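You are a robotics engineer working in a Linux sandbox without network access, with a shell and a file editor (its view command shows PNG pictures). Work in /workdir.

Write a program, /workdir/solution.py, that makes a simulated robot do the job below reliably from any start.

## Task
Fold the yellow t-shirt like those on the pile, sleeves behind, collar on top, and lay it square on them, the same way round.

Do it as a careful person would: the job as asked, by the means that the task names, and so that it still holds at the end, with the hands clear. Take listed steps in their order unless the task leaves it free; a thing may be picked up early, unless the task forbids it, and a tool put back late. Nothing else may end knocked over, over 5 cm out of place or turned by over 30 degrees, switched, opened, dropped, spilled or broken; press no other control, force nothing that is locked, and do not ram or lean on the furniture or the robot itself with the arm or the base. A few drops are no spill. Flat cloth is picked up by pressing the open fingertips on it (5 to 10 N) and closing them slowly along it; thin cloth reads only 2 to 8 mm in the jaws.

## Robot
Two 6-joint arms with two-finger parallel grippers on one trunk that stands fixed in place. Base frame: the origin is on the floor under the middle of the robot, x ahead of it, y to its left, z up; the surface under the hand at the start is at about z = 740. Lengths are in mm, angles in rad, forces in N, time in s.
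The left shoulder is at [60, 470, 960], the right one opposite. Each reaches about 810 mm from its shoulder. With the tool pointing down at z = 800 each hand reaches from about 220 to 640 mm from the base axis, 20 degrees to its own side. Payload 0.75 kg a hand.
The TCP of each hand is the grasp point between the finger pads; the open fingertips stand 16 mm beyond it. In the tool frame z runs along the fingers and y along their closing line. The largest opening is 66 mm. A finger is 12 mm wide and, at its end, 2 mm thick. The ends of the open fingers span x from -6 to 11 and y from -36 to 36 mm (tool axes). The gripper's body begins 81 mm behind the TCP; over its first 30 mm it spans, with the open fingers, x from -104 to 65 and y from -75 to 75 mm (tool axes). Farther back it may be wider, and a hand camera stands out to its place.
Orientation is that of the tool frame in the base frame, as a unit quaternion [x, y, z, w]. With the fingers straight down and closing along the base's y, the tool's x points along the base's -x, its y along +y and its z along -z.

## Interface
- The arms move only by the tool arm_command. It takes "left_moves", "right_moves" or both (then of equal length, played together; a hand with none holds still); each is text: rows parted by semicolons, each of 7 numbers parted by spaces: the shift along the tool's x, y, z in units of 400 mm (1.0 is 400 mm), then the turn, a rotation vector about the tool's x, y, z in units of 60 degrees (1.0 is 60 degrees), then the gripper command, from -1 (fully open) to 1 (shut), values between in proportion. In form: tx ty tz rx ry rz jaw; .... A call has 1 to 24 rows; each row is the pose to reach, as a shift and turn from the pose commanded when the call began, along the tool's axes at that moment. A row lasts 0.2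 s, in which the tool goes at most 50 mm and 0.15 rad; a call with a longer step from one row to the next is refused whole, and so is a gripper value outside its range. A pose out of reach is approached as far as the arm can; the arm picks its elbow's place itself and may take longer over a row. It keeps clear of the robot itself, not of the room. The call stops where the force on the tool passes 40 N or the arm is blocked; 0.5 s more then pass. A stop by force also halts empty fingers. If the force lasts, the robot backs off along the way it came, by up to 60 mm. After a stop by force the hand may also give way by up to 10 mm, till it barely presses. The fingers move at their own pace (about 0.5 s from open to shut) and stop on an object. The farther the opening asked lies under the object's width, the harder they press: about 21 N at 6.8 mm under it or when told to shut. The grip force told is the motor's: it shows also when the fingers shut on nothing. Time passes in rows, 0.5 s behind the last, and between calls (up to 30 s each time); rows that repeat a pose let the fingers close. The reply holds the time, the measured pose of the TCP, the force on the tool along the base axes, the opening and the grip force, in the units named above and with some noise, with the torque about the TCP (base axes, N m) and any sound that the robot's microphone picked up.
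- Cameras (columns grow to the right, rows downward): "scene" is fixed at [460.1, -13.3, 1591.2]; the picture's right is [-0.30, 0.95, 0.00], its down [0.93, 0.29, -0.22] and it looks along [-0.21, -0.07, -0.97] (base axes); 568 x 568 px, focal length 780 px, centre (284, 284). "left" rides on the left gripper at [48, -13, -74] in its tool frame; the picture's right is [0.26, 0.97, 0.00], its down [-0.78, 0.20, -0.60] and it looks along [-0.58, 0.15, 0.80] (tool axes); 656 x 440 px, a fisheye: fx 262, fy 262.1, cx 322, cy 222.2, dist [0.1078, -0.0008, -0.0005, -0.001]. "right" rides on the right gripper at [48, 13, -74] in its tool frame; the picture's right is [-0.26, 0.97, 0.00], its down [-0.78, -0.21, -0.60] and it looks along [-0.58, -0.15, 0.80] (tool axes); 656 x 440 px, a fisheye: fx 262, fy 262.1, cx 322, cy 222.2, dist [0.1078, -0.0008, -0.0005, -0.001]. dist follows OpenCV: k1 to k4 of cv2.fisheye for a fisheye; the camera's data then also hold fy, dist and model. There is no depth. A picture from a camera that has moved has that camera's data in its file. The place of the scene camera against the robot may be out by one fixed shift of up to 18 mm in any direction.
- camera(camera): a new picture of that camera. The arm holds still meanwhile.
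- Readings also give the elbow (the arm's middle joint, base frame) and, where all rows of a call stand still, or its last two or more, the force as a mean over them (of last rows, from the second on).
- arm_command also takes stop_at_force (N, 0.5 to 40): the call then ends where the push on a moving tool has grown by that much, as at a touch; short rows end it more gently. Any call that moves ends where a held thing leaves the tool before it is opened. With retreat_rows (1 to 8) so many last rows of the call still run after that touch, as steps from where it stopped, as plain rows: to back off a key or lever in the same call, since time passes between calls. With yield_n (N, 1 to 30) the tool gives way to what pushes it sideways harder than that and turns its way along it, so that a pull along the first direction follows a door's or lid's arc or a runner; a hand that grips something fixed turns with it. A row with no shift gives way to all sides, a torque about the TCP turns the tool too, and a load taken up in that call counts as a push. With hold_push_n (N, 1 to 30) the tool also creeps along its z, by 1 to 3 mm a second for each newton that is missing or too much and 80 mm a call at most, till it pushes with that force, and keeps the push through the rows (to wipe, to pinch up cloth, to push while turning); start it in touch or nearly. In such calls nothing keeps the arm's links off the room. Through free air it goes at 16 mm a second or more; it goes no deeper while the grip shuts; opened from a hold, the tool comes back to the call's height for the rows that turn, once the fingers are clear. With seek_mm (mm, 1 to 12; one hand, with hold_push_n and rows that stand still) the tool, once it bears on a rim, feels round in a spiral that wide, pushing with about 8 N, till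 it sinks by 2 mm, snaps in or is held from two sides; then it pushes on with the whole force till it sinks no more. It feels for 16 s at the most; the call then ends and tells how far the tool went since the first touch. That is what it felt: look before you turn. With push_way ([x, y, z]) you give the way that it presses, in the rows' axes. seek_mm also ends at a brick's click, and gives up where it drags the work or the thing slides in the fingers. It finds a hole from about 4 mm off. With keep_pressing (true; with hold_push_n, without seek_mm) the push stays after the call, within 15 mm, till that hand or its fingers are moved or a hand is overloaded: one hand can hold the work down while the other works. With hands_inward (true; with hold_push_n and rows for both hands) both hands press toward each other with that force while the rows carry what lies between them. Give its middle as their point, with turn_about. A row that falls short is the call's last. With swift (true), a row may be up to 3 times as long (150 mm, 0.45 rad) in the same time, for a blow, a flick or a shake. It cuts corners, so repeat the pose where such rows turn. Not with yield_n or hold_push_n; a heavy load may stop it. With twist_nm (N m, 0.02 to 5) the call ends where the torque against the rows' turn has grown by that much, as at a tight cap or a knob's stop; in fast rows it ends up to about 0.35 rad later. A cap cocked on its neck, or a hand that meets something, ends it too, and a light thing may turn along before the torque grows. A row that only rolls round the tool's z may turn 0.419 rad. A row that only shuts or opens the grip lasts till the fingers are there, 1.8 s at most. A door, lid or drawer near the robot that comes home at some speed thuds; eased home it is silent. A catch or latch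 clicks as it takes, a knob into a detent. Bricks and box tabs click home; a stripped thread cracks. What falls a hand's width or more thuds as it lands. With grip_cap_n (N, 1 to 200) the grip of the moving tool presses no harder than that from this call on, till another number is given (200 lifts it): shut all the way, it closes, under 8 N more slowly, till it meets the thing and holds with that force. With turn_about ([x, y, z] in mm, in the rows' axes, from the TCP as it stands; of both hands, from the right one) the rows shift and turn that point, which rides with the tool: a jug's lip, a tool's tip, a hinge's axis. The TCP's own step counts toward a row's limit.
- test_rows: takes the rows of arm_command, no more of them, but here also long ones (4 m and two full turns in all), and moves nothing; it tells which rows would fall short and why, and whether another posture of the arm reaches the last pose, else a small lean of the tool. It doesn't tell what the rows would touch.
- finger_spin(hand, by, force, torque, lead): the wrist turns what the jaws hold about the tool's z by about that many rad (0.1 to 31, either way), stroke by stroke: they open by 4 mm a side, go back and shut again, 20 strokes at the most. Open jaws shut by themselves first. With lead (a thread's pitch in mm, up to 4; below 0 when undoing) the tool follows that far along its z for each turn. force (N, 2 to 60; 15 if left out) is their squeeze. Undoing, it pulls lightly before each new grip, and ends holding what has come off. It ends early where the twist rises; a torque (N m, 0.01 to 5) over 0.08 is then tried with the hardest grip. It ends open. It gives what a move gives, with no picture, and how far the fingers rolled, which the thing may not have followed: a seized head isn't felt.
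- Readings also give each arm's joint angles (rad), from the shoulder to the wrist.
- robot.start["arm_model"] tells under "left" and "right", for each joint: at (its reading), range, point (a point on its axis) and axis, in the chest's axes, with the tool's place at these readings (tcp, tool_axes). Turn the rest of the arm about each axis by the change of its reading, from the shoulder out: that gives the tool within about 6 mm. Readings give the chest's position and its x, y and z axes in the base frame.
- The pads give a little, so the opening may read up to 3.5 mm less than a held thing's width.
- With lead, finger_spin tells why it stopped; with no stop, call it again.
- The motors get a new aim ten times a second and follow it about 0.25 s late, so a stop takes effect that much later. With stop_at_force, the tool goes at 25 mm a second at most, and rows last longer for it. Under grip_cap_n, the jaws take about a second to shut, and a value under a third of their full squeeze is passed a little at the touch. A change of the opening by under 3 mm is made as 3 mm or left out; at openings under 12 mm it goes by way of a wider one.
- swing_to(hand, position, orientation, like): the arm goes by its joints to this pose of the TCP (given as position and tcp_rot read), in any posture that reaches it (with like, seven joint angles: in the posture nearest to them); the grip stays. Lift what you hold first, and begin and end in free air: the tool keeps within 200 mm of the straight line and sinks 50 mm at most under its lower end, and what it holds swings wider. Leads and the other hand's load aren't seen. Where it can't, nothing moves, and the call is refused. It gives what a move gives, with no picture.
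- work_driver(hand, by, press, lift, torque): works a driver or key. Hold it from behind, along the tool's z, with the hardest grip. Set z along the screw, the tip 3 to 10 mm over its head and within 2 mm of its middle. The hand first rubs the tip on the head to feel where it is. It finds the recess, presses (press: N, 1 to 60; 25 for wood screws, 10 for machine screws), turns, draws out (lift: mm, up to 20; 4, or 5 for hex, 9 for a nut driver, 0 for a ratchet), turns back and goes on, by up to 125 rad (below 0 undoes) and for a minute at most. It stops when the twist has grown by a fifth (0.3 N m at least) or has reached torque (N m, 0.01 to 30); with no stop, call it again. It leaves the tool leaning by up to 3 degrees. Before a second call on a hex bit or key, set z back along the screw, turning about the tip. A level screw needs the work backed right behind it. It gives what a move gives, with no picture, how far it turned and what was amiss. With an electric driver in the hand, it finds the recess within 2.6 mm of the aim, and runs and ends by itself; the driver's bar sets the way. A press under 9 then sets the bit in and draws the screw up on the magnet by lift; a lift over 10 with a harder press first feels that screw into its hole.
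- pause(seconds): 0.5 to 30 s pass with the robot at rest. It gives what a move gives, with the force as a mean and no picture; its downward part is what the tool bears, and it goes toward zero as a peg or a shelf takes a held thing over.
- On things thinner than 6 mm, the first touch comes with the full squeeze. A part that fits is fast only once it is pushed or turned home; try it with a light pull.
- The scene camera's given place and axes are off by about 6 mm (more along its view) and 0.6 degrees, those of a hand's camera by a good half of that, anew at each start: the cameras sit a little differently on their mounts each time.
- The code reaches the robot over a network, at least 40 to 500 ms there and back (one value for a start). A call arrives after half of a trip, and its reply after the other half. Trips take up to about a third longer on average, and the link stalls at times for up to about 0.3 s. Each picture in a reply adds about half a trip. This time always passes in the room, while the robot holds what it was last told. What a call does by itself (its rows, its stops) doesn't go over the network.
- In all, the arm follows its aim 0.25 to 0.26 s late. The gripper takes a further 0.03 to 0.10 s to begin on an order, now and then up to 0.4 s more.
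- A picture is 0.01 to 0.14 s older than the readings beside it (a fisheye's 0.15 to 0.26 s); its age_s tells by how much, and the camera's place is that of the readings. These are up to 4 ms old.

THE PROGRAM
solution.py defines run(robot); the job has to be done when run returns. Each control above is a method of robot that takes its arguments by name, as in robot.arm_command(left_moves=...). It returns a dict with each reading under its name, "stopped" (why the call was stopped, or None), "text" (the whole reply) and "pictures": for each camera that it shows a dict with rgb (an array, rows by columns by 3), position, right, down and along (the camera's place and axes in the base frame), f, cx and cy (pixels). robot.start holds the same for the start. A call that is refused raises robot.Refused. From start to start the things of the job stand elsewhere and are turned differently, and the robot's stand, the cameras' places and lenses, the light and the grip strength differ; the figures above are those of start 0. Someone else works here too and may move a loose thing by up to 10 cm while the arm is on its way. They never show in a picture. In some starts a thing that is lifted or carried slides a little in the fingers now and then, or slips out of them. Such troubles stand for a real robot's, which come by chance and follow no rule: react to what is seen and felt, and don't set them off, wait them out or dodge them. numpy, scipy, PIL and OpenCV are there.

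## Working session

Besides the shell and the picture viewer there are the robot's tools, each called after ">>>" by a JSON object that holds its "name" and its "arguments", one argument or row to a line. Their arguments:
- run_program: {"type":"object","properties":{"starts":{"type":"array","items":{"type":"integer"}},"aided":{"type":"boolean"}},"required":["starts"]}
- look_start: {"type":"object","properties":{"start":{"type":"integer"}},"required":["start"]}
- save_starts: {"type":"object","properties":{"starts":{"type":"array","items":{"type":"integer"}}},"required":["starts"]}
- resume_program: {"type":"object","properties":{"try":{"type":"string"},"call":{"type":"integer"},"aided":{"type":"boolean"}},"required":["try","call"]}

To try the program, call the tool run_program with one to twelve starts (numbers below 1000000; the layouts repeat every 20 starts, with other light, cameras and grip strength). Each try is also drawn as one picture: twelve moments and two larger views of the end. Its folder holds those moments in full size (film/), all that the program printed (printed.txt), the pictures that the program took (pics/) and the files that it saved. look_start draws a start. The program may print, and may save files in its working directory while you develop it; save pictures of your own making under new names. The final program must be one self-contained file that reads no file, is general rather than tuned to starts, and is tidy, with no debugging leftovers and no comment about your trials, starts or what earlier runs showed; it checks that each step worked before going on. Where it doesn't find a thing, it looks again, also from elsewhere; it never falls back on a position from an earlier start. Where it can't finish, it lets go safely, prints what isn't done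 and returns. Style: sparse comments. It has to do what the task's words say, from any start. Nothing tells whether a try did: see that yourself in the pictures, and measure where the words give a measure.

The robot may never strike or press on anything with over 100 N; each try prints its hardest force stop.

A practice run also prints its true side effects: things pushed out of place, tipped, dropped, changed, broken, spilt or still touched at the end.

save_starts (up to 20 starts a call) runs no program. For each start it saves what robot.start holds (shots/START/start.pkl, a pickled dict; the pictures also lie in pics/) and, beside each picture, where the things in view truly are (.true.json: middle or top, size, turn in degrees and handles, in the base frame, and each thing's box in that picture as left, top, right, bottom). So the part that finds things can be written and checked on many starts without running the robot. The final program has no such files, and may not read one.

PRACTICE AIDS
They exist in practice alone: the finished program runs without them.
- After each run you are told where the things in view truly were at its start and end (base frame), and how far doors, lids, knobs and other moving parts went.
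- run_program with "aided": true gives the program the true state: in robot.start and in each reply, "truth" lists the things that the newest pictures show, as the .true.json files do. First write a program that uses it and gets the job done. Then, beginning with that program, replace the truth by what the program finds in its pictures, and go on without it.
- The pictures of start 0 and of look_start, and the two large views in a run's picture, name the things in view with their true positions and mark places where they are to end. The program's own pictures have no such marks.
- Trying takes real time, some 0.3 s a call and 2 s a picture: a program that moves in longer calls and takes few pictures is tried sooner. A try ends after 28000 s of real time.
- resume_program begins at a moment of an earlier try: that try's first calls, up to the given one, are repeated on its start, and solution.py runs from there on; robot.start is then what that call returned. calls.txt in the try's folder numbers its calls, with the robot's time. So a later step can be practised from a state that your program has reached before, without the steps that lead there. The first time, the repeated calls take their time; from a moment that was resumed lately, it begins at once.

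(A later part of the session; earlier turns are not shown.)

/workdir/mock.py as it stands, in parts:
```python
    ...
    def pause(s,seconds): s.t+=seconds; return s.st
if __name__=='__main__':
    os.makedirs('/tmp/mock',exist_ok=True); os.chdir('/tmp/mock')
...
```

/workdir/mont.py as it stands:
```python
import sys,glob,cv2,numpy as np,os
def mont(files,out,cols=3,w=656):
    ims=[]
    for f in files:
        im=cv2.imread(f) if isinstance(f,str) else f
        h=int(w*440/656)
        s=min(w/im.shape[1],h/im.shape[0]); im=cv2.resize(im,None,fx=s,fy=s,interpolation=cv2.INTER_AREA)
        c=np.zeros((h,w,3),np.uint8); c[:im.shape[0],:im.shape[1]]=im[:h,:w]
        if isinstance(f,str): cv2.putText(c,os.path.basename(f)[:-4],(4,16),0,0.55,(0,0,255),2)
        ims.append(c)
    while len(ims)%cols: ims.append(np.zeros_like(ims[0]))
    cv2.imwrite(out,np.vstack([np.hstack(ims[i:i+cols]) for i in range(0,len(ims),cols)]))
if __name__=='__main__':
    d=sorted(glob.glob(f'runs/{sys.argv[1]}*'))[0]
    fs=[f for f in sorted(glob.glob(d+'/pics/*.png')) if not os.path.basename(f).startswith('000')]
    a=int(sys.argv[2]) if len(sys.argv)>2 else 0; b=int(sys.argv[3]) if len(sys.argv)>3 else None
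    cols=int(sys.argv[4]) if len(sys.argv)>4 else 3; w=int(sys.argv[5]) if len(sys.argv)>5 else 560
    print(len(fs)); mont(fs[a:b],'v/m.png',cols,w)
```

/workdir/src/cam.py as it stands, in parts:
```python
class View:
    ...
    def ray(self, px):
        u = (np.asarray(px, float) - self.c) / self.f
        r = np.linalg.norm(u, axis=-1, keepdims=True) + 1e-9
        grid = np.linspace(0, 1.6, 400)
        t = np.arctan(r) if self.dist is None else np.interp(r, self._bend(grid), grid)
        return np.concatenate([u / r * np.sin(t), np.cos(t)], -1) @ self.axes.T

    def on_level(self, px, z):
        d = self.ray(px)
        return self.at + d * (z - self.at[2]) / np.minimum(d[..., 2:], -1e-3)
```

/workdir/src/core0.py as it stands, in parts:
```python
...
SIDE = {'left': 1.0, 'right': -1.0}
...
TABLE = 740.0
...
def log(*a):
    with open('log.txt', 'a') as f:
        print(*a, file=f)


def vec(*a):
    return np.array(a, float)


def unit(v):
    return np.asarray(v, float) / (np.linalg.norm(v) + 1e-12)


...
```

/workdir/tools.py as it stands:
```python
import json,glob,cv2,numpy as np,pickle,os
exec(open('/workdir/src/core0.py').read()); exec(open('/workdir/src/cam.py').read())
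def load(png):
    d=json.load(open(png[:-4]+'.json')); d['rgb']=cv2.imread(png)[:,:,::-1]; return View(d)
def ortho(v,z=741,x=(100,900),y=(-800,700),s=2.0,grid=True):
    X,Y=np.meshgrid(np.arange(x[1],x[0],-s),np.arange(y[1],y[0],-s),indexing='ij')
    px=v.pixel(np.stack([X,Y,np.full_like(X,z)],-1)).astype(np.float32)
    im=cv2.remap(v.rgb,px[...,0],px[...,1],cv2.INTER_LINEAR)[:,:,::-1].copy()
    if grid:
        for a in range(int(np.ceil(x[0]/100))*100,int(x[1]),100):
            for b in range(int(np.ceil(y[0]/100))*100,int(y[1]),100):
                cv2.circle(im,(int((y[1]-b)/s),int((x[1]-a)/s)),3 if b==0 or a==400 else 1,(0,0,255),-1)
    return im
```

View /workdir/v/a.png

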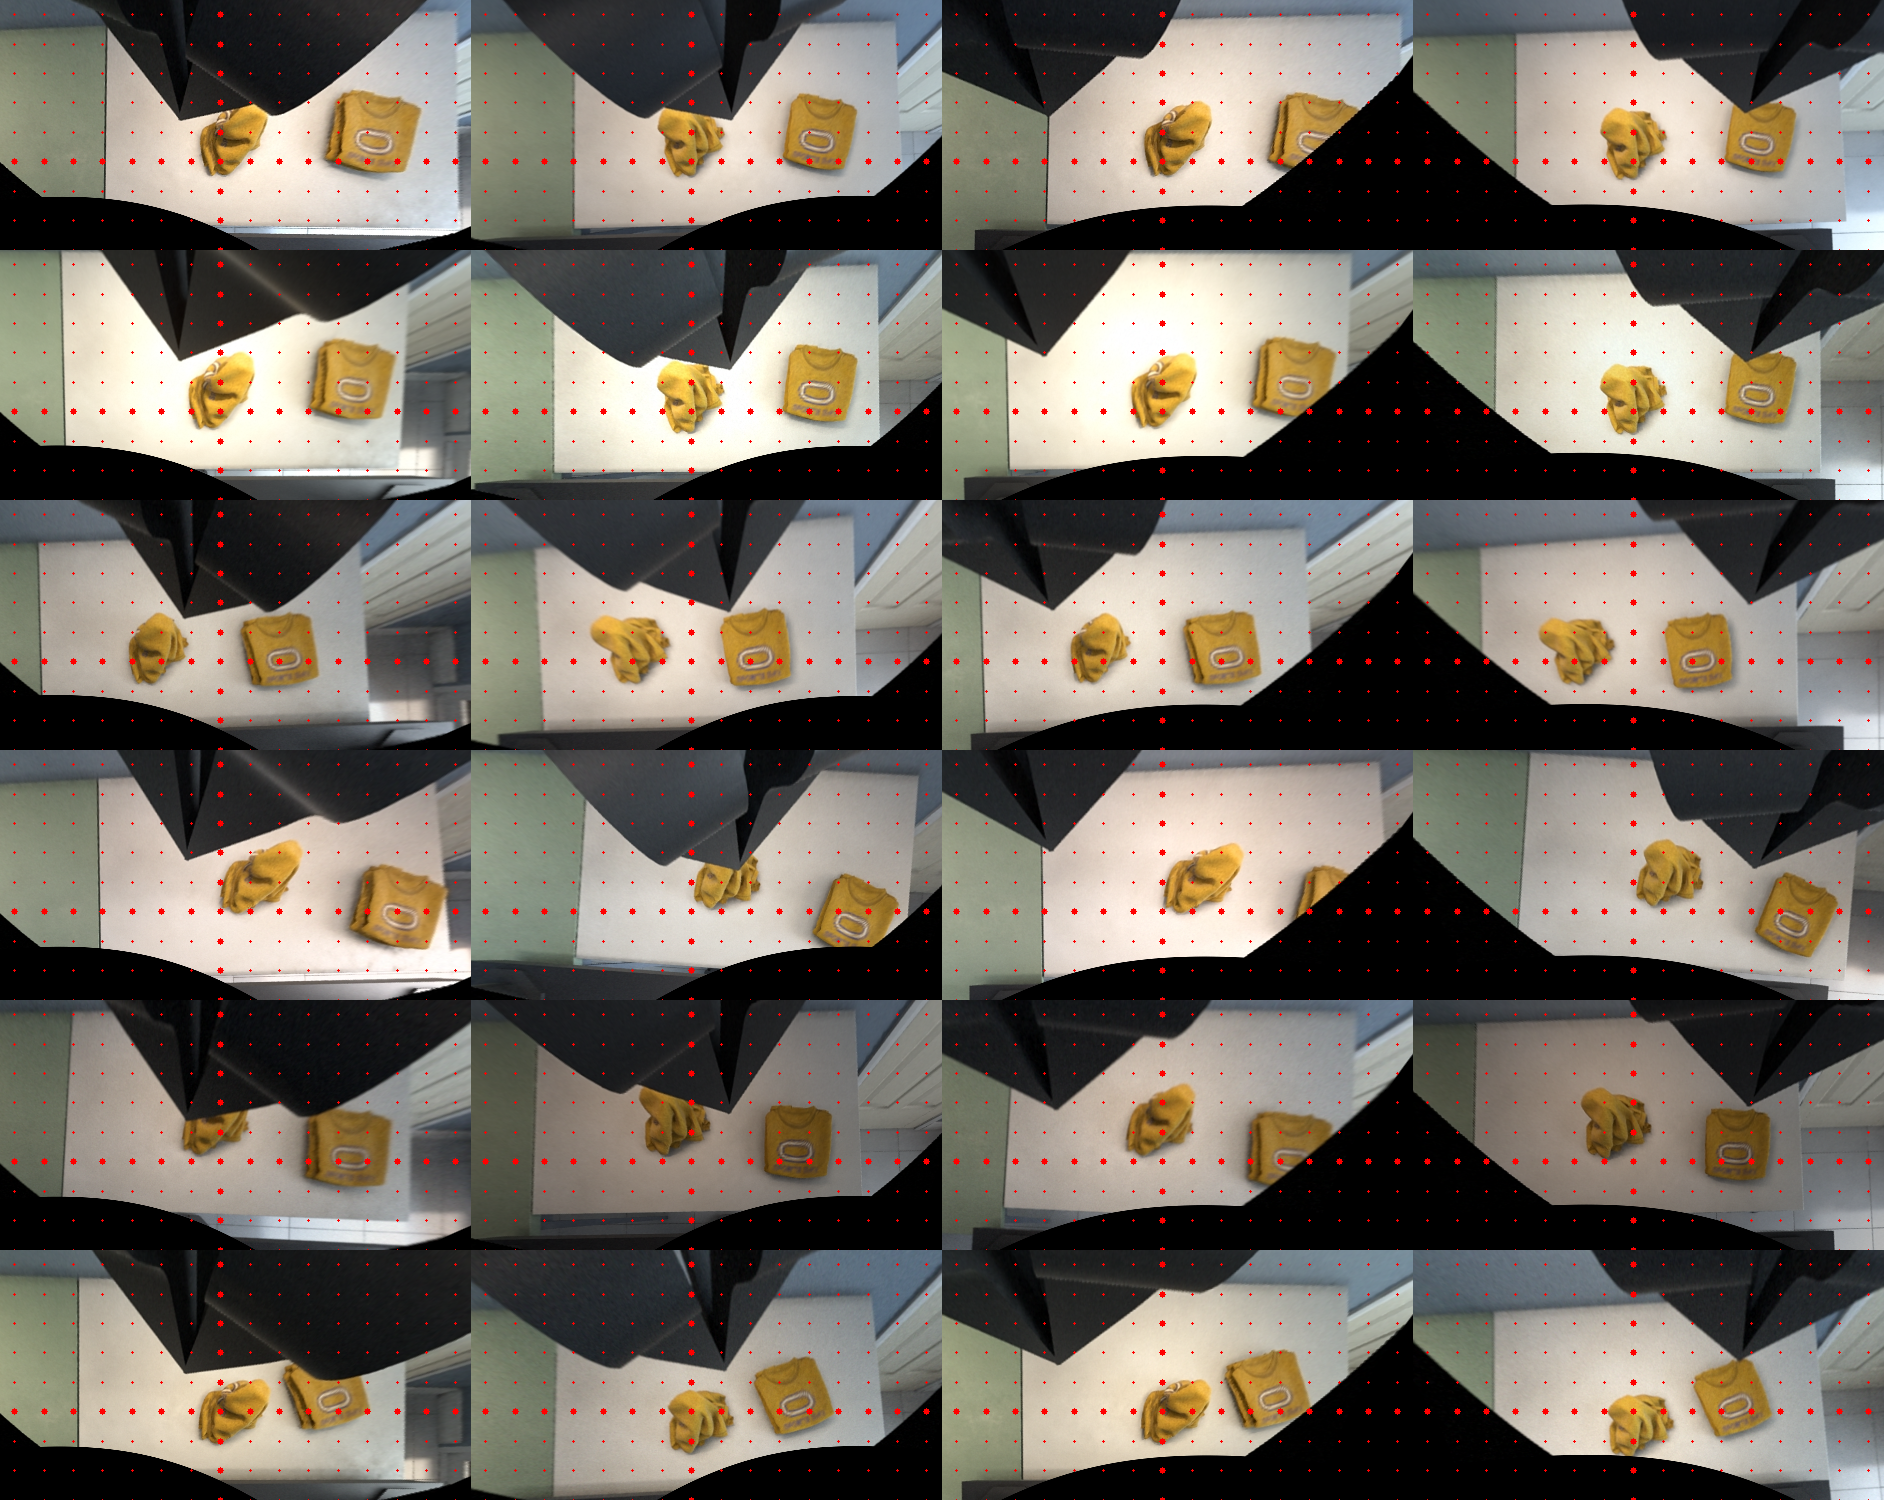

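```bash
cd /workdir; cat > src/edges.py <<'EOF'


def yellow(rgb):
    """Cloth pixels: far less blue than red and green."""
    c = cv2.GaussianBlur(rgb, (0, 0), 0.7).astype(np.float32)
    return (c[..., 2] < 0.62 * c[..., 1] - 3) & (c[..., 0] > 0.97 * c[..., 1]) & (c[..., 0] > 30)


def clear_of_fingers(view, hand):
    """The part of a hand camera's picture that the shut fingers and the lens's rim leave free."""
    rows, cols = np.indices(view.rgb.shape[:2])
    across = (cols - view.c[0]) * SIDE[hand]
    top = np.where(across < 0, 150 - 0.2 * across, 150 + 0.55 * across)
    return (rows < top) & (np.hypot(cols - view.c[0], rows - view.c[1]) < 312)


def table_edges(view, hand):
    """Rays to the near, far, left and right edge of the table top, by side."""
    free = clear_of_fingers(view, hand) & ~ndimage.binary_dilation(yellow(view.rgb), iterations=6)
    lg = np.log(cv2.GaussianBlur(view.rgb.astype(np.float32), (0, 0), 1.1) + 10.0)
    rows, cols = np.indices(free.shape)
    spot = view.on_level(np.stack([cols, rows], -1)[::4, ::4], TABLE)
    middle = free[::4, ::4] & (np.abs(spot[..., 0] - 500) < 250) & (np.abs(spot[..., 1]) < 400)
    if middle.sum() < 30:
        return {}
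    usual = np.median(lg[::4, ::4][middle], 0)
    grey = lg @ np.float32([0.75, 0.25, 0.0])
    gx, gy = cv2.Sobel(grey, -1, 1, 0) / 8, cv2.Sobel(grey, -1, 0, 1) / 8
    r, c = np.nonzero(cv2.Canny(np.int16(gx * 4000), np.int16(gy * 4000), 60, 100, L2gradient=True).astype(bool) & free)
    px, d = np.stack([c, r], 1).astype(float), np.stack([gx[r, c], gy[r, c]], 1)
    d /= np.linalg.norm(d, axis=1, keepdims=True)

    def at(img, q):
        return ndimage.map_coordinates(img, q[:, ::-1].T, order=1, mode='nearest')

    lin = np.exp(grey)
    a, b, e = (at(lin, px + (k + 0.7) * d) - at(lin, px + (k - 0.7) * d) for k in (-1, 0, 1))
    px += d * np.clip((a - e) / np.minimum(2 * (a - 2 * b + e), -1e-6), -1.5, 1.5)[:, None]
    tone = np.stack([at(lg[..., k], px + 4 * d) for k in range(3)], 1) - usual
    keep = (tone.mean(1) > -0.7) & (np.abs(tone[:, 0] - tone[:, 1]) < 0.06) & (np.abs(tone[:, 0] - tone[:, 2]) < 0.13)
    px, d = px[keep], d[keep]
    p = view.on_level(px, TABLE)[:, :2]
    run = view.on_level(px + d[:, ::-1] * (1, -1), TABLE)[:, :2] - p
    run /= np.linalg.norm(run, axis=1, keepdims=True) + 1e-9
    inward = view.on_level(px + d, TABLE)[:, :2] - p
    inward -= run * (inward * run).sum(1, keepdims=True)
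    found = {}
    for side, (axis, sign, lo, hi) in enumerate([(0, 1, 110, 300), (0, -1, 700, 1050), (1, -1, 280, 800), (1, 1, -950, -380)]):
        ok = np.nonzero((inward[:, axis] * sign > 0) & (np.abs(run[:, axis]) < 0.35) & (p[:, axis] > lo) & (p[:, axis] < hi)
                        & (np.abs(p[:, 1 - axis] - (520, 0)[1 - axis]) < (450, 900)[1 - axis]))[0]
        if len(ok) < 35:
            continue
        rays = view.ray(px[ok])
        pairs = np.random.default_rng(0).integers(len(ok), size=(300, 2))
        n = np.cross(rays[pairs[:, 0]], rays[pairs[:, 1]])
        n /= np.linalg.norm(n, axis=1, keepdims=True) + 1e-9
        hits = (np.abs(n @ rays.T) < 0.004) & (np.abs(n[:, 1 - axis]) < 0.15)[:, None] & (pairs[:, 0] != pairs[:, 1])[:, None]
        best = hits[np.argmax(hits.sum(1))]
        if best.sum() >= 35:
            found[side] = px[ok][best]
    return found
EOF
cat >> tools.py <<'EOF'
exec(open('/workdir/src/edges.py').read())
EOF
python3 -c "
from tools import *
from mont import mont
ims=[]
for s,ids in ((0,(0,1,8,9)),(5,(2,3,8,9)),(4,(4,5,10,11)),(10,(14,15,18,19))):
    fs=sorted(glob.glob(f'runs/008_start{s}/pics/*.png'))[4:-1]
    for i in ids:
        v=load(fs[i]); h='left' if 'left' in fs[i] else 'right'; im=v.rgb[:,:,::-1].copy()
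        m=clear_of_fingers(v,h); im[m^ndimage.binary_erosion(m)]=(0,255,255)
        for k,px in table_edges(v,h).items():
            for q in px: cv2.circle(im,tuple(np.round(q).astype(int)),1,[(0,0,255),(255,0,0),(255,0,255),(0,200,0)][k],-1)
        ims.append(im)
mont(ims,'v/m.png',4,480)
"
```

```text
(no output)
```

View /workdir/v/m.png

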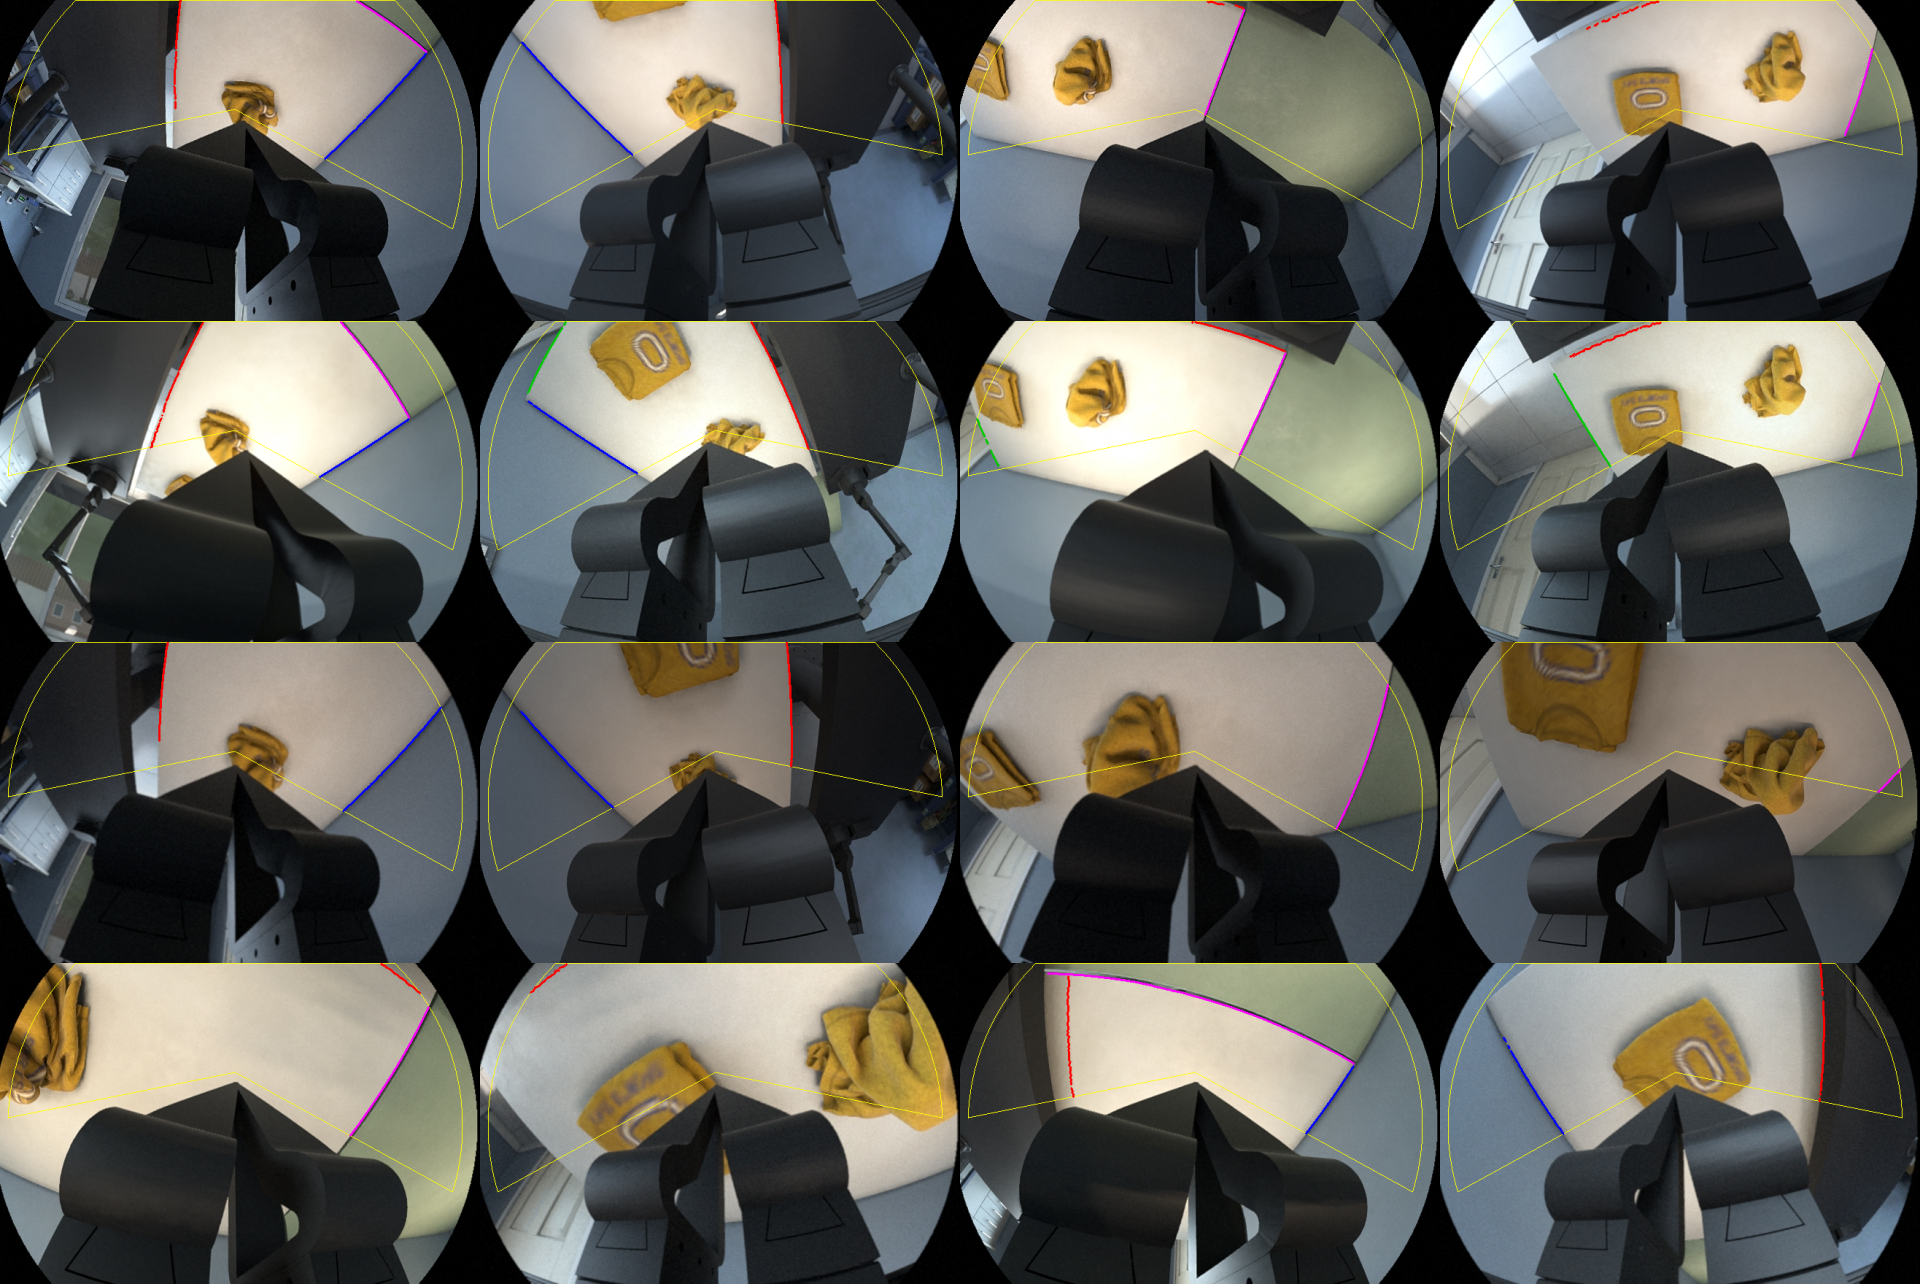

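```bash
cd /workdir; python3 - <<'EOF'
s=open('src/edges.py').read()
a=s.index('def clear_of_fingers'); b=s.index('def table_edges')
s=s[:a]+'''def clear_of_fingers(view, hand):
    """The part of a hand camera's picture that the shut fingers and the lens's rim leave free."""
    rows, cols = np.indices(view.rgb.shape[:2])
    across = (cols - view.c[0]) * SIDE[hand]
    highest = np.where(across < 0, 150 - 0.2 * across, 150 + 0.5 * across)
    lowest = np.where(across < 0, 185 - 0.4 * across, 175 + 0.75 * across)
    red = cv2.GaussianBlur(view.rgb[..., 0], (0, 0), 1.0)
    dark = (red < 0.33 * np.percentile(red[:150, 150:-150], 85)) & (rows > highest) & ~yellow(view.rgb)
    hidden = np.maximum.accumulate(ndimage.binary_opening(dark, iterations=2) | (rows > lowest), 0)
    return ~ndimage.binary_dilation(hidden, iterations=5) & (np.hypot(cols - view.c[0], rows - view.c[1]) < 312)


'''+s[b:]
open('src/edges.py','w').write(s)
EOF
cat > cal1.py <<'EOF'
from tools import *
import re,sys
def data(s):
    d=f'runs/008_start{s}'
    fs=sorted(glob.glob(d+'/pics/*.png'))[4:-1]
    L=[l for l in open(d+'/log.txt') if 'shot left' in l or 'shot right' in l]
    out=[]
    for f,l in zip(fs,L):
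        v=load(f); h='left' if 'left' in f else 'right'; q=np.array(eval(l[l.index('['):]))
        e=table_edges(v,h)
        out.append((v,h,q,{k:(v.ray(p)@v.axes)[np.linspace(0,len(p)-1,8).astype(int)] for k,p in e.items()},{k:len(p) for k,p in e.items()}))
    return out
def chain(model,q):
    pts=np.array(model['point'])+[0,0,960]; ax=np.array(model['axis']); dq=q-np.array(model['at'])
    R=Rot.identity(); t=np.zeros(3); P=[];A=[]
    for i in (0,1,3,4,5,6):
        p=R.apply(pts[i])+t; a=R.apply(ax[i]); P.append(p);A.append(a)
        r=Rot.from_rotvec(a*dq[i]); R=r*R; t=r.apply(t-p)+p
    return np.array(P),np.array(A),R.apply(np.array(model['tcp'])+[0,0,960])+t
def fit(D,am,mode,verbose=False,use=None):
    n={'none':0,'const':3,'const+off':6,'joints':12}[mode]
    pre=[chain(am[h],q) for v,h,q,e,_ in D]
    def pose(x,i):
        v,h,q,e,_=D[i]; a=x[5:5+n] if h=='left' else x[5+n:5+2*n]
        P,A,tcp=pre[i]
        w=v.axes@a[:3] if n else np.zeros(3); dt=np.cross(w,v.at-tcp)
        if n>=6: dt=dt+v.axes@a[3:6]*300
        if n==12:
            w=w+a[6:]@A; dt=dt+(np.cross(A,v.at-P)*a[6:,None]).sum(0)
        return v.at+dt,Rot.from_rotvec(w).as_matrix()@v.axes
    def res(x,per=False):
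        out=[];c,s=np.cos(x[0]),np.sin(x[0]); u=[vec(c,s,0),vec(-s,c,0)]; info={}
        for i,(v,h,q,e,cnt) in enumerate(D):
            if use is not None and not per and i//2 not in use: continue
            at,R=pose(x,i)
            for k,r in e.items():
                ax=k//2; p0=u[ax]*x[1+k]*100+vec(0,0,740); nn=unit(np.cross(p0-at,u[1-ax]))
                rr=r@R.T@nn; info[i,k]=np.degrees(rr)
                if k>0: out.append(rr/0.004)
        if per: return info
        pr=np.tile(np.array([0.05]*3+[0.02]*3+[0.02]*6)[:n],2)
        return np.concatenate(out+[x[5:]/pr,[x[0]/0.1,(x[1]-2)/1]])
    x0=np.r_[0,2,8.5,4.5,-6.5,np.zeros(2*n)]
    r=optimize.least_squares(res,x0,loss='soft_l1'); info=res(r.x,True)
    rms=np.array([np.sqrt(np.mean(v**2)) for (i,k),v in info.items() if k>0])
    print(mode,'table',np.round(np.degrees(r.x[0]),2),(r.x[2:5]*100).round(),'med rms deg',np.median(rms).round(2),'90%',np.percentile(rms,90).round(2),'L',np.degrees(r.x[5:5+n]).round(1),'R',np.degrees(r.x[5+n:]).round(1))
    if verbose:
        for i in range(len(D)): print(i//2,D[i][1],{k:(round(v[0],1),round(v[-1],1)) for (j,k),v in info.items() if j==i and k>0})
    return r.x,pose
if __name__=='__main__':
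    np.set_printoptions(linewidth=200,suppress=True,legacy='1.25')
    for s in (0,5,13,17,4,10):
        D=data(s); am=pickle.load(open(f'shots/{s}/start.pkl','rb'))['arm_model']; print('start',s)
        for m in ('const','joints'): fit(D,am,m,s==17 and m=='joints')
EOF
python3 cal1.py 2>&1 | head -60
```

```text
start 0
const table -0.05 [ 909.  400. -393.] med rms deg 0.34 90% 0.99 L [ 0.5 -0.1 -0.4] R [-2.1 -1.1  0.4]
joints table -0.01 [ 893.  414. -720.] med rms deg 0.04 90% 0.12 L [-0.7  0.2 -0.3 -0.9  0.6 -0.8  0.5  0.5 -0.3 -1.8  1.5  0.1] R [-0.2 -0.6  1.3  0.1 -0.  -0.2  0.4  0.1 -0.3 -0.9 -0.5  0.2]
start 5
const table -1.02 [ 887.  533. -616.] med rms deg 0.45 90% 1.17 L [ 1.  -0.9  0.1] R [-0.6 -0.7  2. ]
joints table 0.27 [ 895.  513. -620.] med rms deg 0.04 90% 0.11 L [-0.2  0.2  0.3 -0.5 -0.7  1.6 -0.8 -0.   0.2  1.9  0.4  0. ] R [-0.2 -0.1  0.3  0.6  0.3 -0.7  0.   0.2 -0.3  0.6 -0.8  0.1]
start 13
const table -1.67 [ 821.  617. -517.] med rms deg 0.46 90% 1.29 L [-0.4 -2.5  2.6] R [-1.1 -0.5  3.5]
joints table 0.12 [ 847.  610. -518.] med rms deg 0.04 90% 0.07 L [-0.7 -0.9  1.5 -0.2  0.5 -1.   0.1 -0.2  0.2  0.  -0.5 -0.3] R [-0.2 -0.8  1.1  0.2 -0.4 -0.4 -0.7 -0.5  0.9  2.5 -2.4  0.2]
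start 17
const table -0.51 [ 887.  414. -720.] med rms deg 0.3 90% 0.64 L [ 0.6 -1.   2. ] R [-0.1  2.5 -1.8]
joints table 0.59 [ 897.  413. -721.] med rms deg 0.03 90% 0.07 L [-0.3 -0.6  1.2 -0.1 -0.8  0.8 -0.2  0.1  0.2 -1.4 -0.6 -0.2] R [-0.2  2.3 -2.8  0.8  0.9 -0.3  0.2  0.3 -0.6  1.   0.  -0.4]
0 left {1: (-0.0, 0.0), 2: (-0.0, 0.1)}
0 right {1: (-0.1, 0.0)}
1 left {1: (-0.1, 0.0), 2: (0.0, 0.1)}
1 right {1: (-0.0, 0.0)}
2 left {1: (-0.0, 0.0), 2: (-0.0, 0.0)}
2 right {1: (-0.0, -0.0)}
3 left {2: (-0.0, 0.1), 3: (0.0, 0.1)}
3 right {1: (-0.0, -0.0), 2: (0.1, 0.0), 3: (-0.1, -0.0)}
4 left {1: (-0.0, 0.0), 2: (-0.0, 0.1), 3: (-0.1, -0.1)}
4 right {1: (-0.0, -0.0), 2: (-0.0, -0.0), 3: (0.0, 0.0)}
5 left {2: (0.0, 0.0), 3: (0.1, 0.1)}
5 right {1: (-0.0, 0.0), 2: (0.1, 0.0), 3: (0.0, 0.0)}
6 left {1: (0.0, -1.3), 2: (-0.0, 0.1), 3: (0.0, 0.0)}
6 right {1: (0.0, -0.0), 2: (-0.1, 0.0)}
7 left {2: (-0.0, 0.0)}
7 right {3: (-0.0, 0.1)}
8 left {1: (-0.0, 0.0), 2: (0.0, -0.0)}
8 right {1: (0.1, 0.0), 3: (0.0, 0.0)}
9 left {1: (-0.0, 0.1), 2: (0.2, 0.1)}
9 right {1: (0.0, 0.0)}
10 left {1: (-0.0, -0.0), 2: (0.0, 0.1)}
10 right {1: (-0.0, -0.0)}
start 4
const table -0.45 [ 953.  548. -558.] med rms deg 0.46 90% 1.29 L [ 0.4  0.9 -0.4] R [-1.2 -1.4  1.1]
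joints table 1.2 [ 949.  565. -581.] med rms deg 0.04 90% 0.08 L [-0.7  1.4 -1.4 -0.1 -0.1 -0.3 -0.9  0.3 -0.4 -1.9  1.5  0.2] R [-0.3 -0.1  0.8  0.4 -0.3 -1.3  1.   1.  -1.6 -1.4 -0.3  0.1]
start 10
const table -0.22 [ 831.  481. -718.] med rms deg 0.38 90% 1.02 L [-0.5  0.5 -0.2] R [-1.4  0.4 -0.7]
joints table 0.11 [ 850.  461. -550.] med rms deg 0.03 90% 0.06 L [-0.2  0.4  0.2  0.1  0.1  1.4 -0.5  0.  -0.1  1.4 -1.1  0. ] R [-0.3 -1.7  2.1  0.1 -0.1  0.   1.   0.5 -1.1 -3.1 -0.6  0.4]
```

```bash
cd /workdir
cat > src/a_base.py <<'EOF'
"""Open a crumpled t-shirt, fold it and lay it on the pile."""
import cv2
import numpy as np
from scipy import ndimage, optimize
from scipy.spatial.transform import Rotation as Rot

HANDS = ('left', 'right')
SIDE = {'left': 1.0, 'right': -1.0}
OTHER = {'left': 'right', 'right': 'left'}
OPEN, SHUT = -1.0, 1.0
TABLE = 740.0
UP = np.array([0.0, 0.0, 1.0])


def vec(*a):
    return np.array(a, float)


def norm(v):
    return np.linalg.norm(v, axis=-1)


def unit(v):
    return np.asarray(v, float) / (norm(v) + 1e-12)


def polar(degrees):
    return vec(np.cos(np.radians(degrees)), np.sin(np.radians(degrees)))


def bearing(v):
    return np.degrees(np.arctan2(v[1], v[0]))


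def wrap(degrees, period=360.0):
    return (degrees + period / 2) % period - period / 2


def at(xy, z):
    return vec(xy[0], xy[1], z)


# ---------------------------------------------------------------- the arms' geometry

def aim(yaw=0.0, tilt=0.0, spin=0.0):
    """Fingers down, leaned by tilt toward the bearing yaw, then spun about themselves (degrees)."""
    return Rot.from_euler('ZYZ', [yaw, 180.0 - tilt, -spin], degrees=True)


def shoulder(h):
    return vec(60.0, 470.0 * SIDE[h], 960.0)


def heading(h, p):
    return bearing(np.asarray(p)[:2] - shoulder(h)[:2])


def arm_angles(w):
    """Angles of upper arm and forearm from the vertical, for a wrist at w from the shoulder."""
    d = norm(w)
    upper = np.arctan2(norm(w[..., :2]), w[..., 2]) - np.arccos(np.clip((d * d + 3575.0) / (611.8 * d), -1, 1))
    return upper, upper + np.arccos(np.clip((d * d - 183575.0) / 183540.0, -1, 1))


def reaches(h, p, z):
    """Whether the arm gets its TCP to p with the fingers along z (one direction or many), its wrist bent down."""
    w = p - 200.0 * z - shoulder(h)
    upper, fore = arm_angles(w)
    out = (w[..., :2] * z[..., :2]).sum(-1) / norm(w[..., :2])
    along, below = out * np.sin(fore) + z[..., 2] * np.cos(fore), out * np.cos(fore) - z[..., 2] * np.sin(fore)
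    return (norm(w) > 130.0) & (norm(w) < 590.0) & (upper < 1.38) & (along > -0.5) & (below > 0.22)


def leaned(h, p, r):
    """The reachable pose nearest (p, r): the fingers lean away from the shoulder, then the hand draws in."""
    out = at(polar(heading(h, p)), 0.0)
    turns = Rot.from_rotvec(np.radians(np.arange(0.0, 130.0, 0.5))[:, None] * np.cross(out, UP))
    fingers = turns.apply(r.as_matrix()[:, 2])
    for back in np.arange(0.0, 400.0, 2.0):
        ok = reaches(h, p - back * out, fingers)
        if ok.any():
            return p - back * out, turns[int(np.argmax(ok))] * r
    return p, r


def jacobian(h, p, r):
    """Shift of the TCP and turn of the tool (6 x 6) for a radian of each joint."""
    z, s = r.as_matrix()[:, 2], shoulder(h)
    wrist = p - 200.0 * z
    upper, fore = arm_angles(wrist - s)
    out = at(polar(heading(h, wrist)), 0.0)
    elbow = s + 305.9 * (np.sin(upper) * out + np.cos(upper) * UP)
    side, forearm = np.cross(UP, out), np.sin(fore) * out + np.cos(fore) * UP
    axes = np.array([UP, side, side, forearm, unit(np.cross(forearm, z)), z])
    return np.hstack([np.cross(axes, p - np.array([s, s, elbow, wrist, wrist, wrist])), axes]).T
EOF
cat > src/b_cam.py <<'EOF'


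# ---------------------------------------------------------------- cameras

class View:
    """A hand camera's picture with its pose; pixels to rays and back."""

    def __init__(self, pic, hand, tool):
        self.rgb, self.hand = np.ascontiguousarray(pic['rgb']), hand
        self.read_at = np.array(pic['position'], float)
        self.read_axes = Rot.from_matrix(np.array([pic['right'], pic['down'], pic['along']], float).T).as_matrix()
        self.at, self.axes = self.read_at, self.read_axes
        self.f, self.c, self.dist = vec(pic['f'], pic['fy']), vec(pic['cx'], pic['cy']), pic['dist']
        self.tcp, self.jacobian = tool[0], jacobian(hand, *tool)

    def correct(self, error):
        """error: six joint offsets, then the camera's turn and shift on its mount."""
        shift, turn = np.split(self.jacobian @ error[:6], 2)
        self.at = self.read_at + shift + np.cross(turn, self.read_at - self.tcp) + self.read_axes @ error[9:]
        self.axes = cv2.Rodrigues(turn + self.read_axes @ error[6:9])[0] @ self.read_axes
        return self

    def _bend(self, t):
        return t * np.polyval([*self.dist[::-1], 1.0], t * t)

    def pixel(self, pts):
        v = (np.asarray(pts, float) - self.at) @ self.axes
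        r = norm(v[..., :2])[..., None] + 1e-9
        return v[..., :2] / r * self._bend(np.minimum(np.arctan2(r, v[..., 2:]), 1.6)) * self.f + self.c

    def own_ray(self, px):
        u = (np.asarray(px, float) - self.c) / self.f
        r, grid = norm(u)[..., None] + 1e-9, np.linspace(0, 1.6, 400)
        t = np.interp(r, self._bend(grid), grid)
        return np.concatenate([u / r * np.sin(t), np.cos(t)], -1)

    def on_level(self, px, z):
        d = self.own_ray(px) @ self.axes.T
        return (self.at + d * (z - self.at[2]) / np.minimum(d[..., 2:], -1e-3))[..., :2]


def yellow(rgb):
    """Cloth pixels: far less blue than red and green."""
    c = cv2.GaussianBlur(rgb, (0, 0), 0.7).astype(np.float32)
    return (c[..., 2] < 0.62 * c[..., 1] - 3) & (c[..., 0] > 0.97 * c[..., 1]) & (c[..., 0] > 30)


def clear_of_fingers(view):
    """The part of the picture that the shut fingers and the lens's rim leave free."""
    rows, cols = np.indices(view.rgb.shape[:2])
    across = (cols - view.c[0]) * SIDE[view.hand]
    highest = np.where(across < 0, 150 - 0.2 * across, 150 + 0.5 * across)
    lowest = np.where(across < 0, 185 - 0.4 * across, 175 + 0.75 * across)
    red = cv2.GaussianBlur(view.rgb[..., 0], (0, 0), 1.0)
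    dark = (red < 0.33 * np.percentile(red[:150, 150:-150], 85)) & (rows > highest) & ~yellow(view.rgb)
    hidden = np.maximum.accumulate(ndimage.binary_opening(dark, iterations=2) | (rows > lowest), 0)
    return ~ndimage.binary_dilation(hidden, iterations=5) & (np.hypot(cols - view.c[0], rows - view.c[1]) < 312)


def sample(img, px):
    return ndimage.map_coordinates(img, np.moveaxis(px[..., ::-1], -1, 0), order=1, mode='nearest')


def table_edges(view):
    """Pixels on the near, far, left and right edge of the table top, by side (0 to 3)."""
    free = clear_of_fingers(view) & ~ndimage.binary_dilation(yellow(view.rgb), iterations=6)
    lg = np.log(cv2.GaussianBlur(view.rgb.astype(np.float32), (0, 0), 1.1) + 10.0)
    spot = view.on_level(np.dstack(np.indices(free.shape)[::-1])[::4, ::4], TABLE)
    middle = free[::4, ::4] & (np.abs(spot[..., 0] - 500) < 250) & (np.abs(spot[..., 1]) < 400)
    if middle.sum() < 30:
        return {}
    grey = lg @ np.float32([0.75, 0.25, 0.0])
    gx, gy = cv2.Sobel(grey, -1, 1, 0) / 8, cv2.Sobel(grey, -1, 0, 1) / 8
    r, c = np.nonzero((cv2.Canny(np.int16(gx * 4000), np.int16(gy * 4000), 60, 100, L2gradient=True) > 0) & free)
    px, d = np.stack([c, r], 1).astype(float), np.stack([gx[r, c], gy[r, c]], 1)
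    d /= norm(d)[:, None]
    a, b, e = (sample(np.exp(grey), px + (k + 0.7) * d) - sample(np.exp(grey), px + (k - 0.7) * d) for k in (-1, 0, 1))
    px += d * np.clip((a - e) / np.minimum(2 * (a - 2 * b + e), -1e-6), -1.5, 1.5)[:, None]
    tone = np.stack([sample(lg[..., k], px + 4 * d) for k in range(3)], 1) - np.median(lg[::4, ::4][middle], 0)
    keep = (tone.mean(1) > -0.7) & (np.abs(tone[:, 0] - tone[:, 1]) < 0.06) & (np.abs(tone[:, 0] - tone[:, 2]) < 0.13)
    px, d = px[keep], d[keep]
    p = view.on_level(px, TABLE)
    run = view.on_level(px + d[:, ::-1] * (1, -1), TABLE) - p
    run /= norm(run)[:, None] + 1e-9
    inward = view.on_level(px + d, TABLE) - p
    inward -= run * (inward * run).sum(1, keepdims=True)
    found = {}
    for side, (lo, hi) in enumerate([(110, 330), (700, 1100), (280, 850), (-950, -400)]):
        axis, sign = side // 2, (1, -1, -1, 1)[side]
        ok = ((inward[:, axis] * sign > 0) & (np.abs(run[:, axis]) < 0.35) & (p[:, axis] > lo) & (p[:, axis] < hi)
              & (np.abs(p[:, 1 - axis] - (520, 0)[1 - axis]) < (450, 900)[1 - axis]))
        if ok.sum() < 35:
            continue
        rays = view.own_ray(px[ok]) @ view.axes.T
        i, j = np.random.default_rng(0).integers(len(rays), size=(2, 300))
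        n = np.cross(rays[i], rays[j])
        n /= norm(n)[:, None] + 1e-9
        hits = (np.abs(n @ rays.T) < 0.004) & ((np.abs(n[:, 1 - axis]) < 0.15) & (i != j))[:, None]
        best = hits[np.argmax(hits.sum(1))]
        if best.sum() >= 35:
            found[side] = px[ok][best]
    return found


def calibrate(views):
    """Fit both arms' errors so that the table's edges are the same straight lines in all views.

    Returns the errors by hand and the places of the near, far, left and right edge.
    """
    lines = []
    for v in views:
        for side, px in table_edges(v).items():
            px = px[np.argsort(px[:, np.argmax(px.std(0))])]
            rays = v.own_ray(px)
            n = np.linalg.svd(rays, full_matrices=False)[2][2]
            rays = rays[[len(px) // 8, -len(px) // 8]]
            lines.append((v, side, rays - np.outer(rays @ n, n), np.median(v.on_level(px, TABLE)[:, side // 2]), px))
    edges = [np.median([l[3] for l in lines if l[1] == side] or [usual]) for side, usual in enumerate((250, 800, 400, -500))]
    spread = np.tile(np.r_[np.radians([0.7, 0.7, 0.7, 2.0, 2.0, 2.5]), np.full(3, np.radians(0.25)), np.full(3, 2.5)], 2)

    def misses(x):
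        error = dict(zip(HANDS, np.split(x[4:] * spread, 2)))
        for v in views:
            v.correct(error[v.hand])
        axes = [at(polar(x[0]), 0.0), at(polar(x[0] + 90), 0.0)]
        return np.array([rays @ v.axes.T @ unit(np.cross(axes[side // 2] * (edges[side] + 10 * x[side]) + TABLE * UP - v.at, axes[1 - side // 2]))
                         for v, side, rays, *_ in lines if side > 0]).ravel()

    def cost(x, scale):
        m = misses(x) / scale
        return np.r_[np.sign(m) * np.sqrt(np.log1p(m * m)) * 1.5, x[4:], x[0] / 3, x[1:4] / 20]

    x = np.zeros(28)
    for scale in (0.03, 0.008, 0.003, 0.0018):
        x = optimize.least_squares(cost, x, args=(scale,), max_nfev=15).x
    miss = np.abs(misses(x))
    near = [np.median(v.on_level(px, TABLE)[:, 0]) for v, side, _, _, px in lines if side == 0]
    edges = vec(np.median(near or [edges[0]]), *(edges[1:] + 10 * x[1:4]))
    return dict(zip(HANDS, np.split(x[4:] * spread, 2))), edges, miss
EOF
cat > tools.py <<'EOF'
import json,glob,cv2,numpy as np,pickle,os,sys
np.set_printoptions(linewidth=200,suppress=True,legacy='1.25')
def log(*a): pass
for _f in sorted(glob.glob('/workdir/src/[a-y]_*.py')): exec(compile(open(_f).read(),_f,'exec'))
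from mont import mont
def ortho(v,z=741,x=(100,900),y=(-800,700),s=2.0,grid=True):
    X,Y=np.meshgrid(np.arange(x[1],x[0],-s),np.arange(y[1],y[0],-s),indexing='ij')
    px=v.pixel(np.stack([X,Y,np.full_like(X,z)],-1)).astype(np.float32)
    im=cv2.remap(v.rgb,px[...,0],px[...,1],cv2.INTER_LINEAR)[:,:,::-1].copy()
    if grid:
        for a in range(int(np.ceil(x[0]/100))*100,int(x[1]),100):
            for b in range(int(np.ceil(y[0]/100))*100,int(y[1]),100):
                cv2.circle(im,(int((y[1]-b)/s),int((x[1]-a)/s)),2 if b==0 or a==400 else 1,(0,0,255),-1)
    return im
def load(png):
    d=json.load(open(png[:-4]+'.json')); d['rgb']=cv2.imread(png)[:,:,::-1]
    h='left' if 'left' in os.path.basename(png) else 'right'; s=SIDE[h]
    A=Rot.from_matrix(np.array([d['right'],d['down'],d['along']]).T)
    M=Rot.from_matrix(np.array([[0.257*s,0.966,0],[-0.778,0.207*s,-0.596],[-0.576,0.153*s,0.803]]).T)
    R=A*M.inv(); p=np.array(d['position'])-R.apply([48.4,-13.3*s,-73.7])
    return View(d,h,(p,R))
EOF
cat > cal2.py <<'EOF'
from tools import *
import time
TR={0:(491,-426,-102),5:(479,-408,-99),13:(425,-195,-82),17:(395,-525,-110),4:(466,-347,-94),10:(469,-354,-71)}
rows=[]
for s in TR:
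    V=[load(f) for f in sorted(glob.glob(f'runs/008_start{s}/pics/*.png'))[4:-1]]
    t=time.time(); err,edges,miss=calibrate(V)
    print(s,round(time.time()-t,1),'s',edges.round(),'miss deg med/90',np.degrees(np.percentile(miss,[50,90])).round(2),len(miss))
    for h in HANDS:
        e=err[h]; p=vec(450,100*SIDE[h],756)
        print('   ',h,np.degrees(e[:9]).round(1),e[9:].round(1),'tcp err',(jacobian(h,p,aim(-45*SIDE[h],10))@e[:6])[:3].round(1))
    x,y,a=TR[s]; ims=[]
    for i in (6,7,9,17,19):
        im=ortho(V[i],781,(x-180,x+180),(y-180,y+180),1.2,False)
        c=np.array([[(u*107.5*polar(a)+w*122*polar(a+90))] for u,w in ((1,1),(1,-1),(-1,-1),(-1,1))])[:,0]
        cv2.polylines(im,[np.int32(150-c[:,::-1]/1.2)],True,(255,0,0),1); ims.append(im[:300,:300])
    rows.append(np.hstack(ims))
cv2.imwrite('v/a.png',np.vstack(rows[:4]))
EOF
python3 cal2.py | head -30
```

```text
0 3.7 s [ 199.  892.  416. -500.] miss deg med/90 [0.02 0.11] 60
    left [-0.4 -0.1  0.2  1.9  1.5 -0.6 -0.4 -0.1 -0.1] [-1.7  1.8 -1.4] tcp err [-3.5  4.8 -0.7]
    right [ 0.6  0.1 -0.2 -0.9 -0.6  1.7 -0.1  0.2  0.1] [ 1.6  0.2 -0.8] tcp err [-0.   4.6  0.7]
5 3.0 s [ 199.  896.  514. -620.] miss deg med/90 [0.02 0.09] 82
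    left [ 0.9  0.4 -0.  -1.8  0.4  0.2 -0.2  0.2  0.2] [-2.5 -3.1  5.8] tcp err [ 0.8  4.3 -3.5]
    right [ 0.1  0.3 -0.4  0.6 -0.8  0.4 -0.1  0.1  0.1] [ 2.3  1.5 -3.7] tcp err [ 1.6  4.6 -0. ]
13 3.4 s [ 212.  847.  610. -518.] miss deg med/90 [0.02 0.06] 72
    left [-0.1 -0.2  0.3 -0.  -0.6  1.9 -0.6  0.1  0.1] [-1.   2.5 -5. ] tcp err [ 0.1 -1.   0.8]
    right [-0.7 -0.4  0.8  2.5 -2.4  1.6 -0.  -0.  -0. ] [ 1.5 -1.1 -1.5] tcp err [3.2 2.8 1.1]
17 3.5 s [ 208.  897.  413. -721.] miss deg med/90 [0.02 0.07] 84
    left [ 0.1  0.1  0.2  1.4 -0.6  1.5 -0.3  0.2  0.2] [-1.1 -4.   4. ] tcp err [ 3.5  3.  -1.5]
    right [ 0.2  0.3 -0.5  1.   0.  -4.1 -0.2  0.2  0.1] [ 3.1  3.7 -1.8] tcp err [-1.3  4.9  0.1]
4 2.9 s [ 245.  947.  565. -576.] miss deg med/90 [0.02 0.11] 60
    left [ 0.9  0.2 -0.2  1.9  1.4 -2.4 -0.4  0.2  0.1] [-0.7  0.5 -0.2] tcp err [ 6.  12.1 -1.6]
    right [ 1.3  0.6 -0.9 -1.4 -0.8  1.1 -0.2  0.3  0.2] [ 1.8 -0.4 -2.9] tcp err [-1.1 10.5 -0.7]
10 2.8 s [ 195.  850.  462. -500.] miss deg med/90 [0.02 0.06] 62
    left [ 0.5  0.1 -0.1 -1.4 -1.1  0.  -0.2  0.3  0.2] [0.8 0.6 6.3] tcp err [ 4.  -2.   0.3]
    right [ 1.   0.4 -0.8 -3.1 -0.8  3.  -0.3 -0.1 -0. ] [ 0.2  0.1 -0.1] tcp err [3.3 5.8 0.7]
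```

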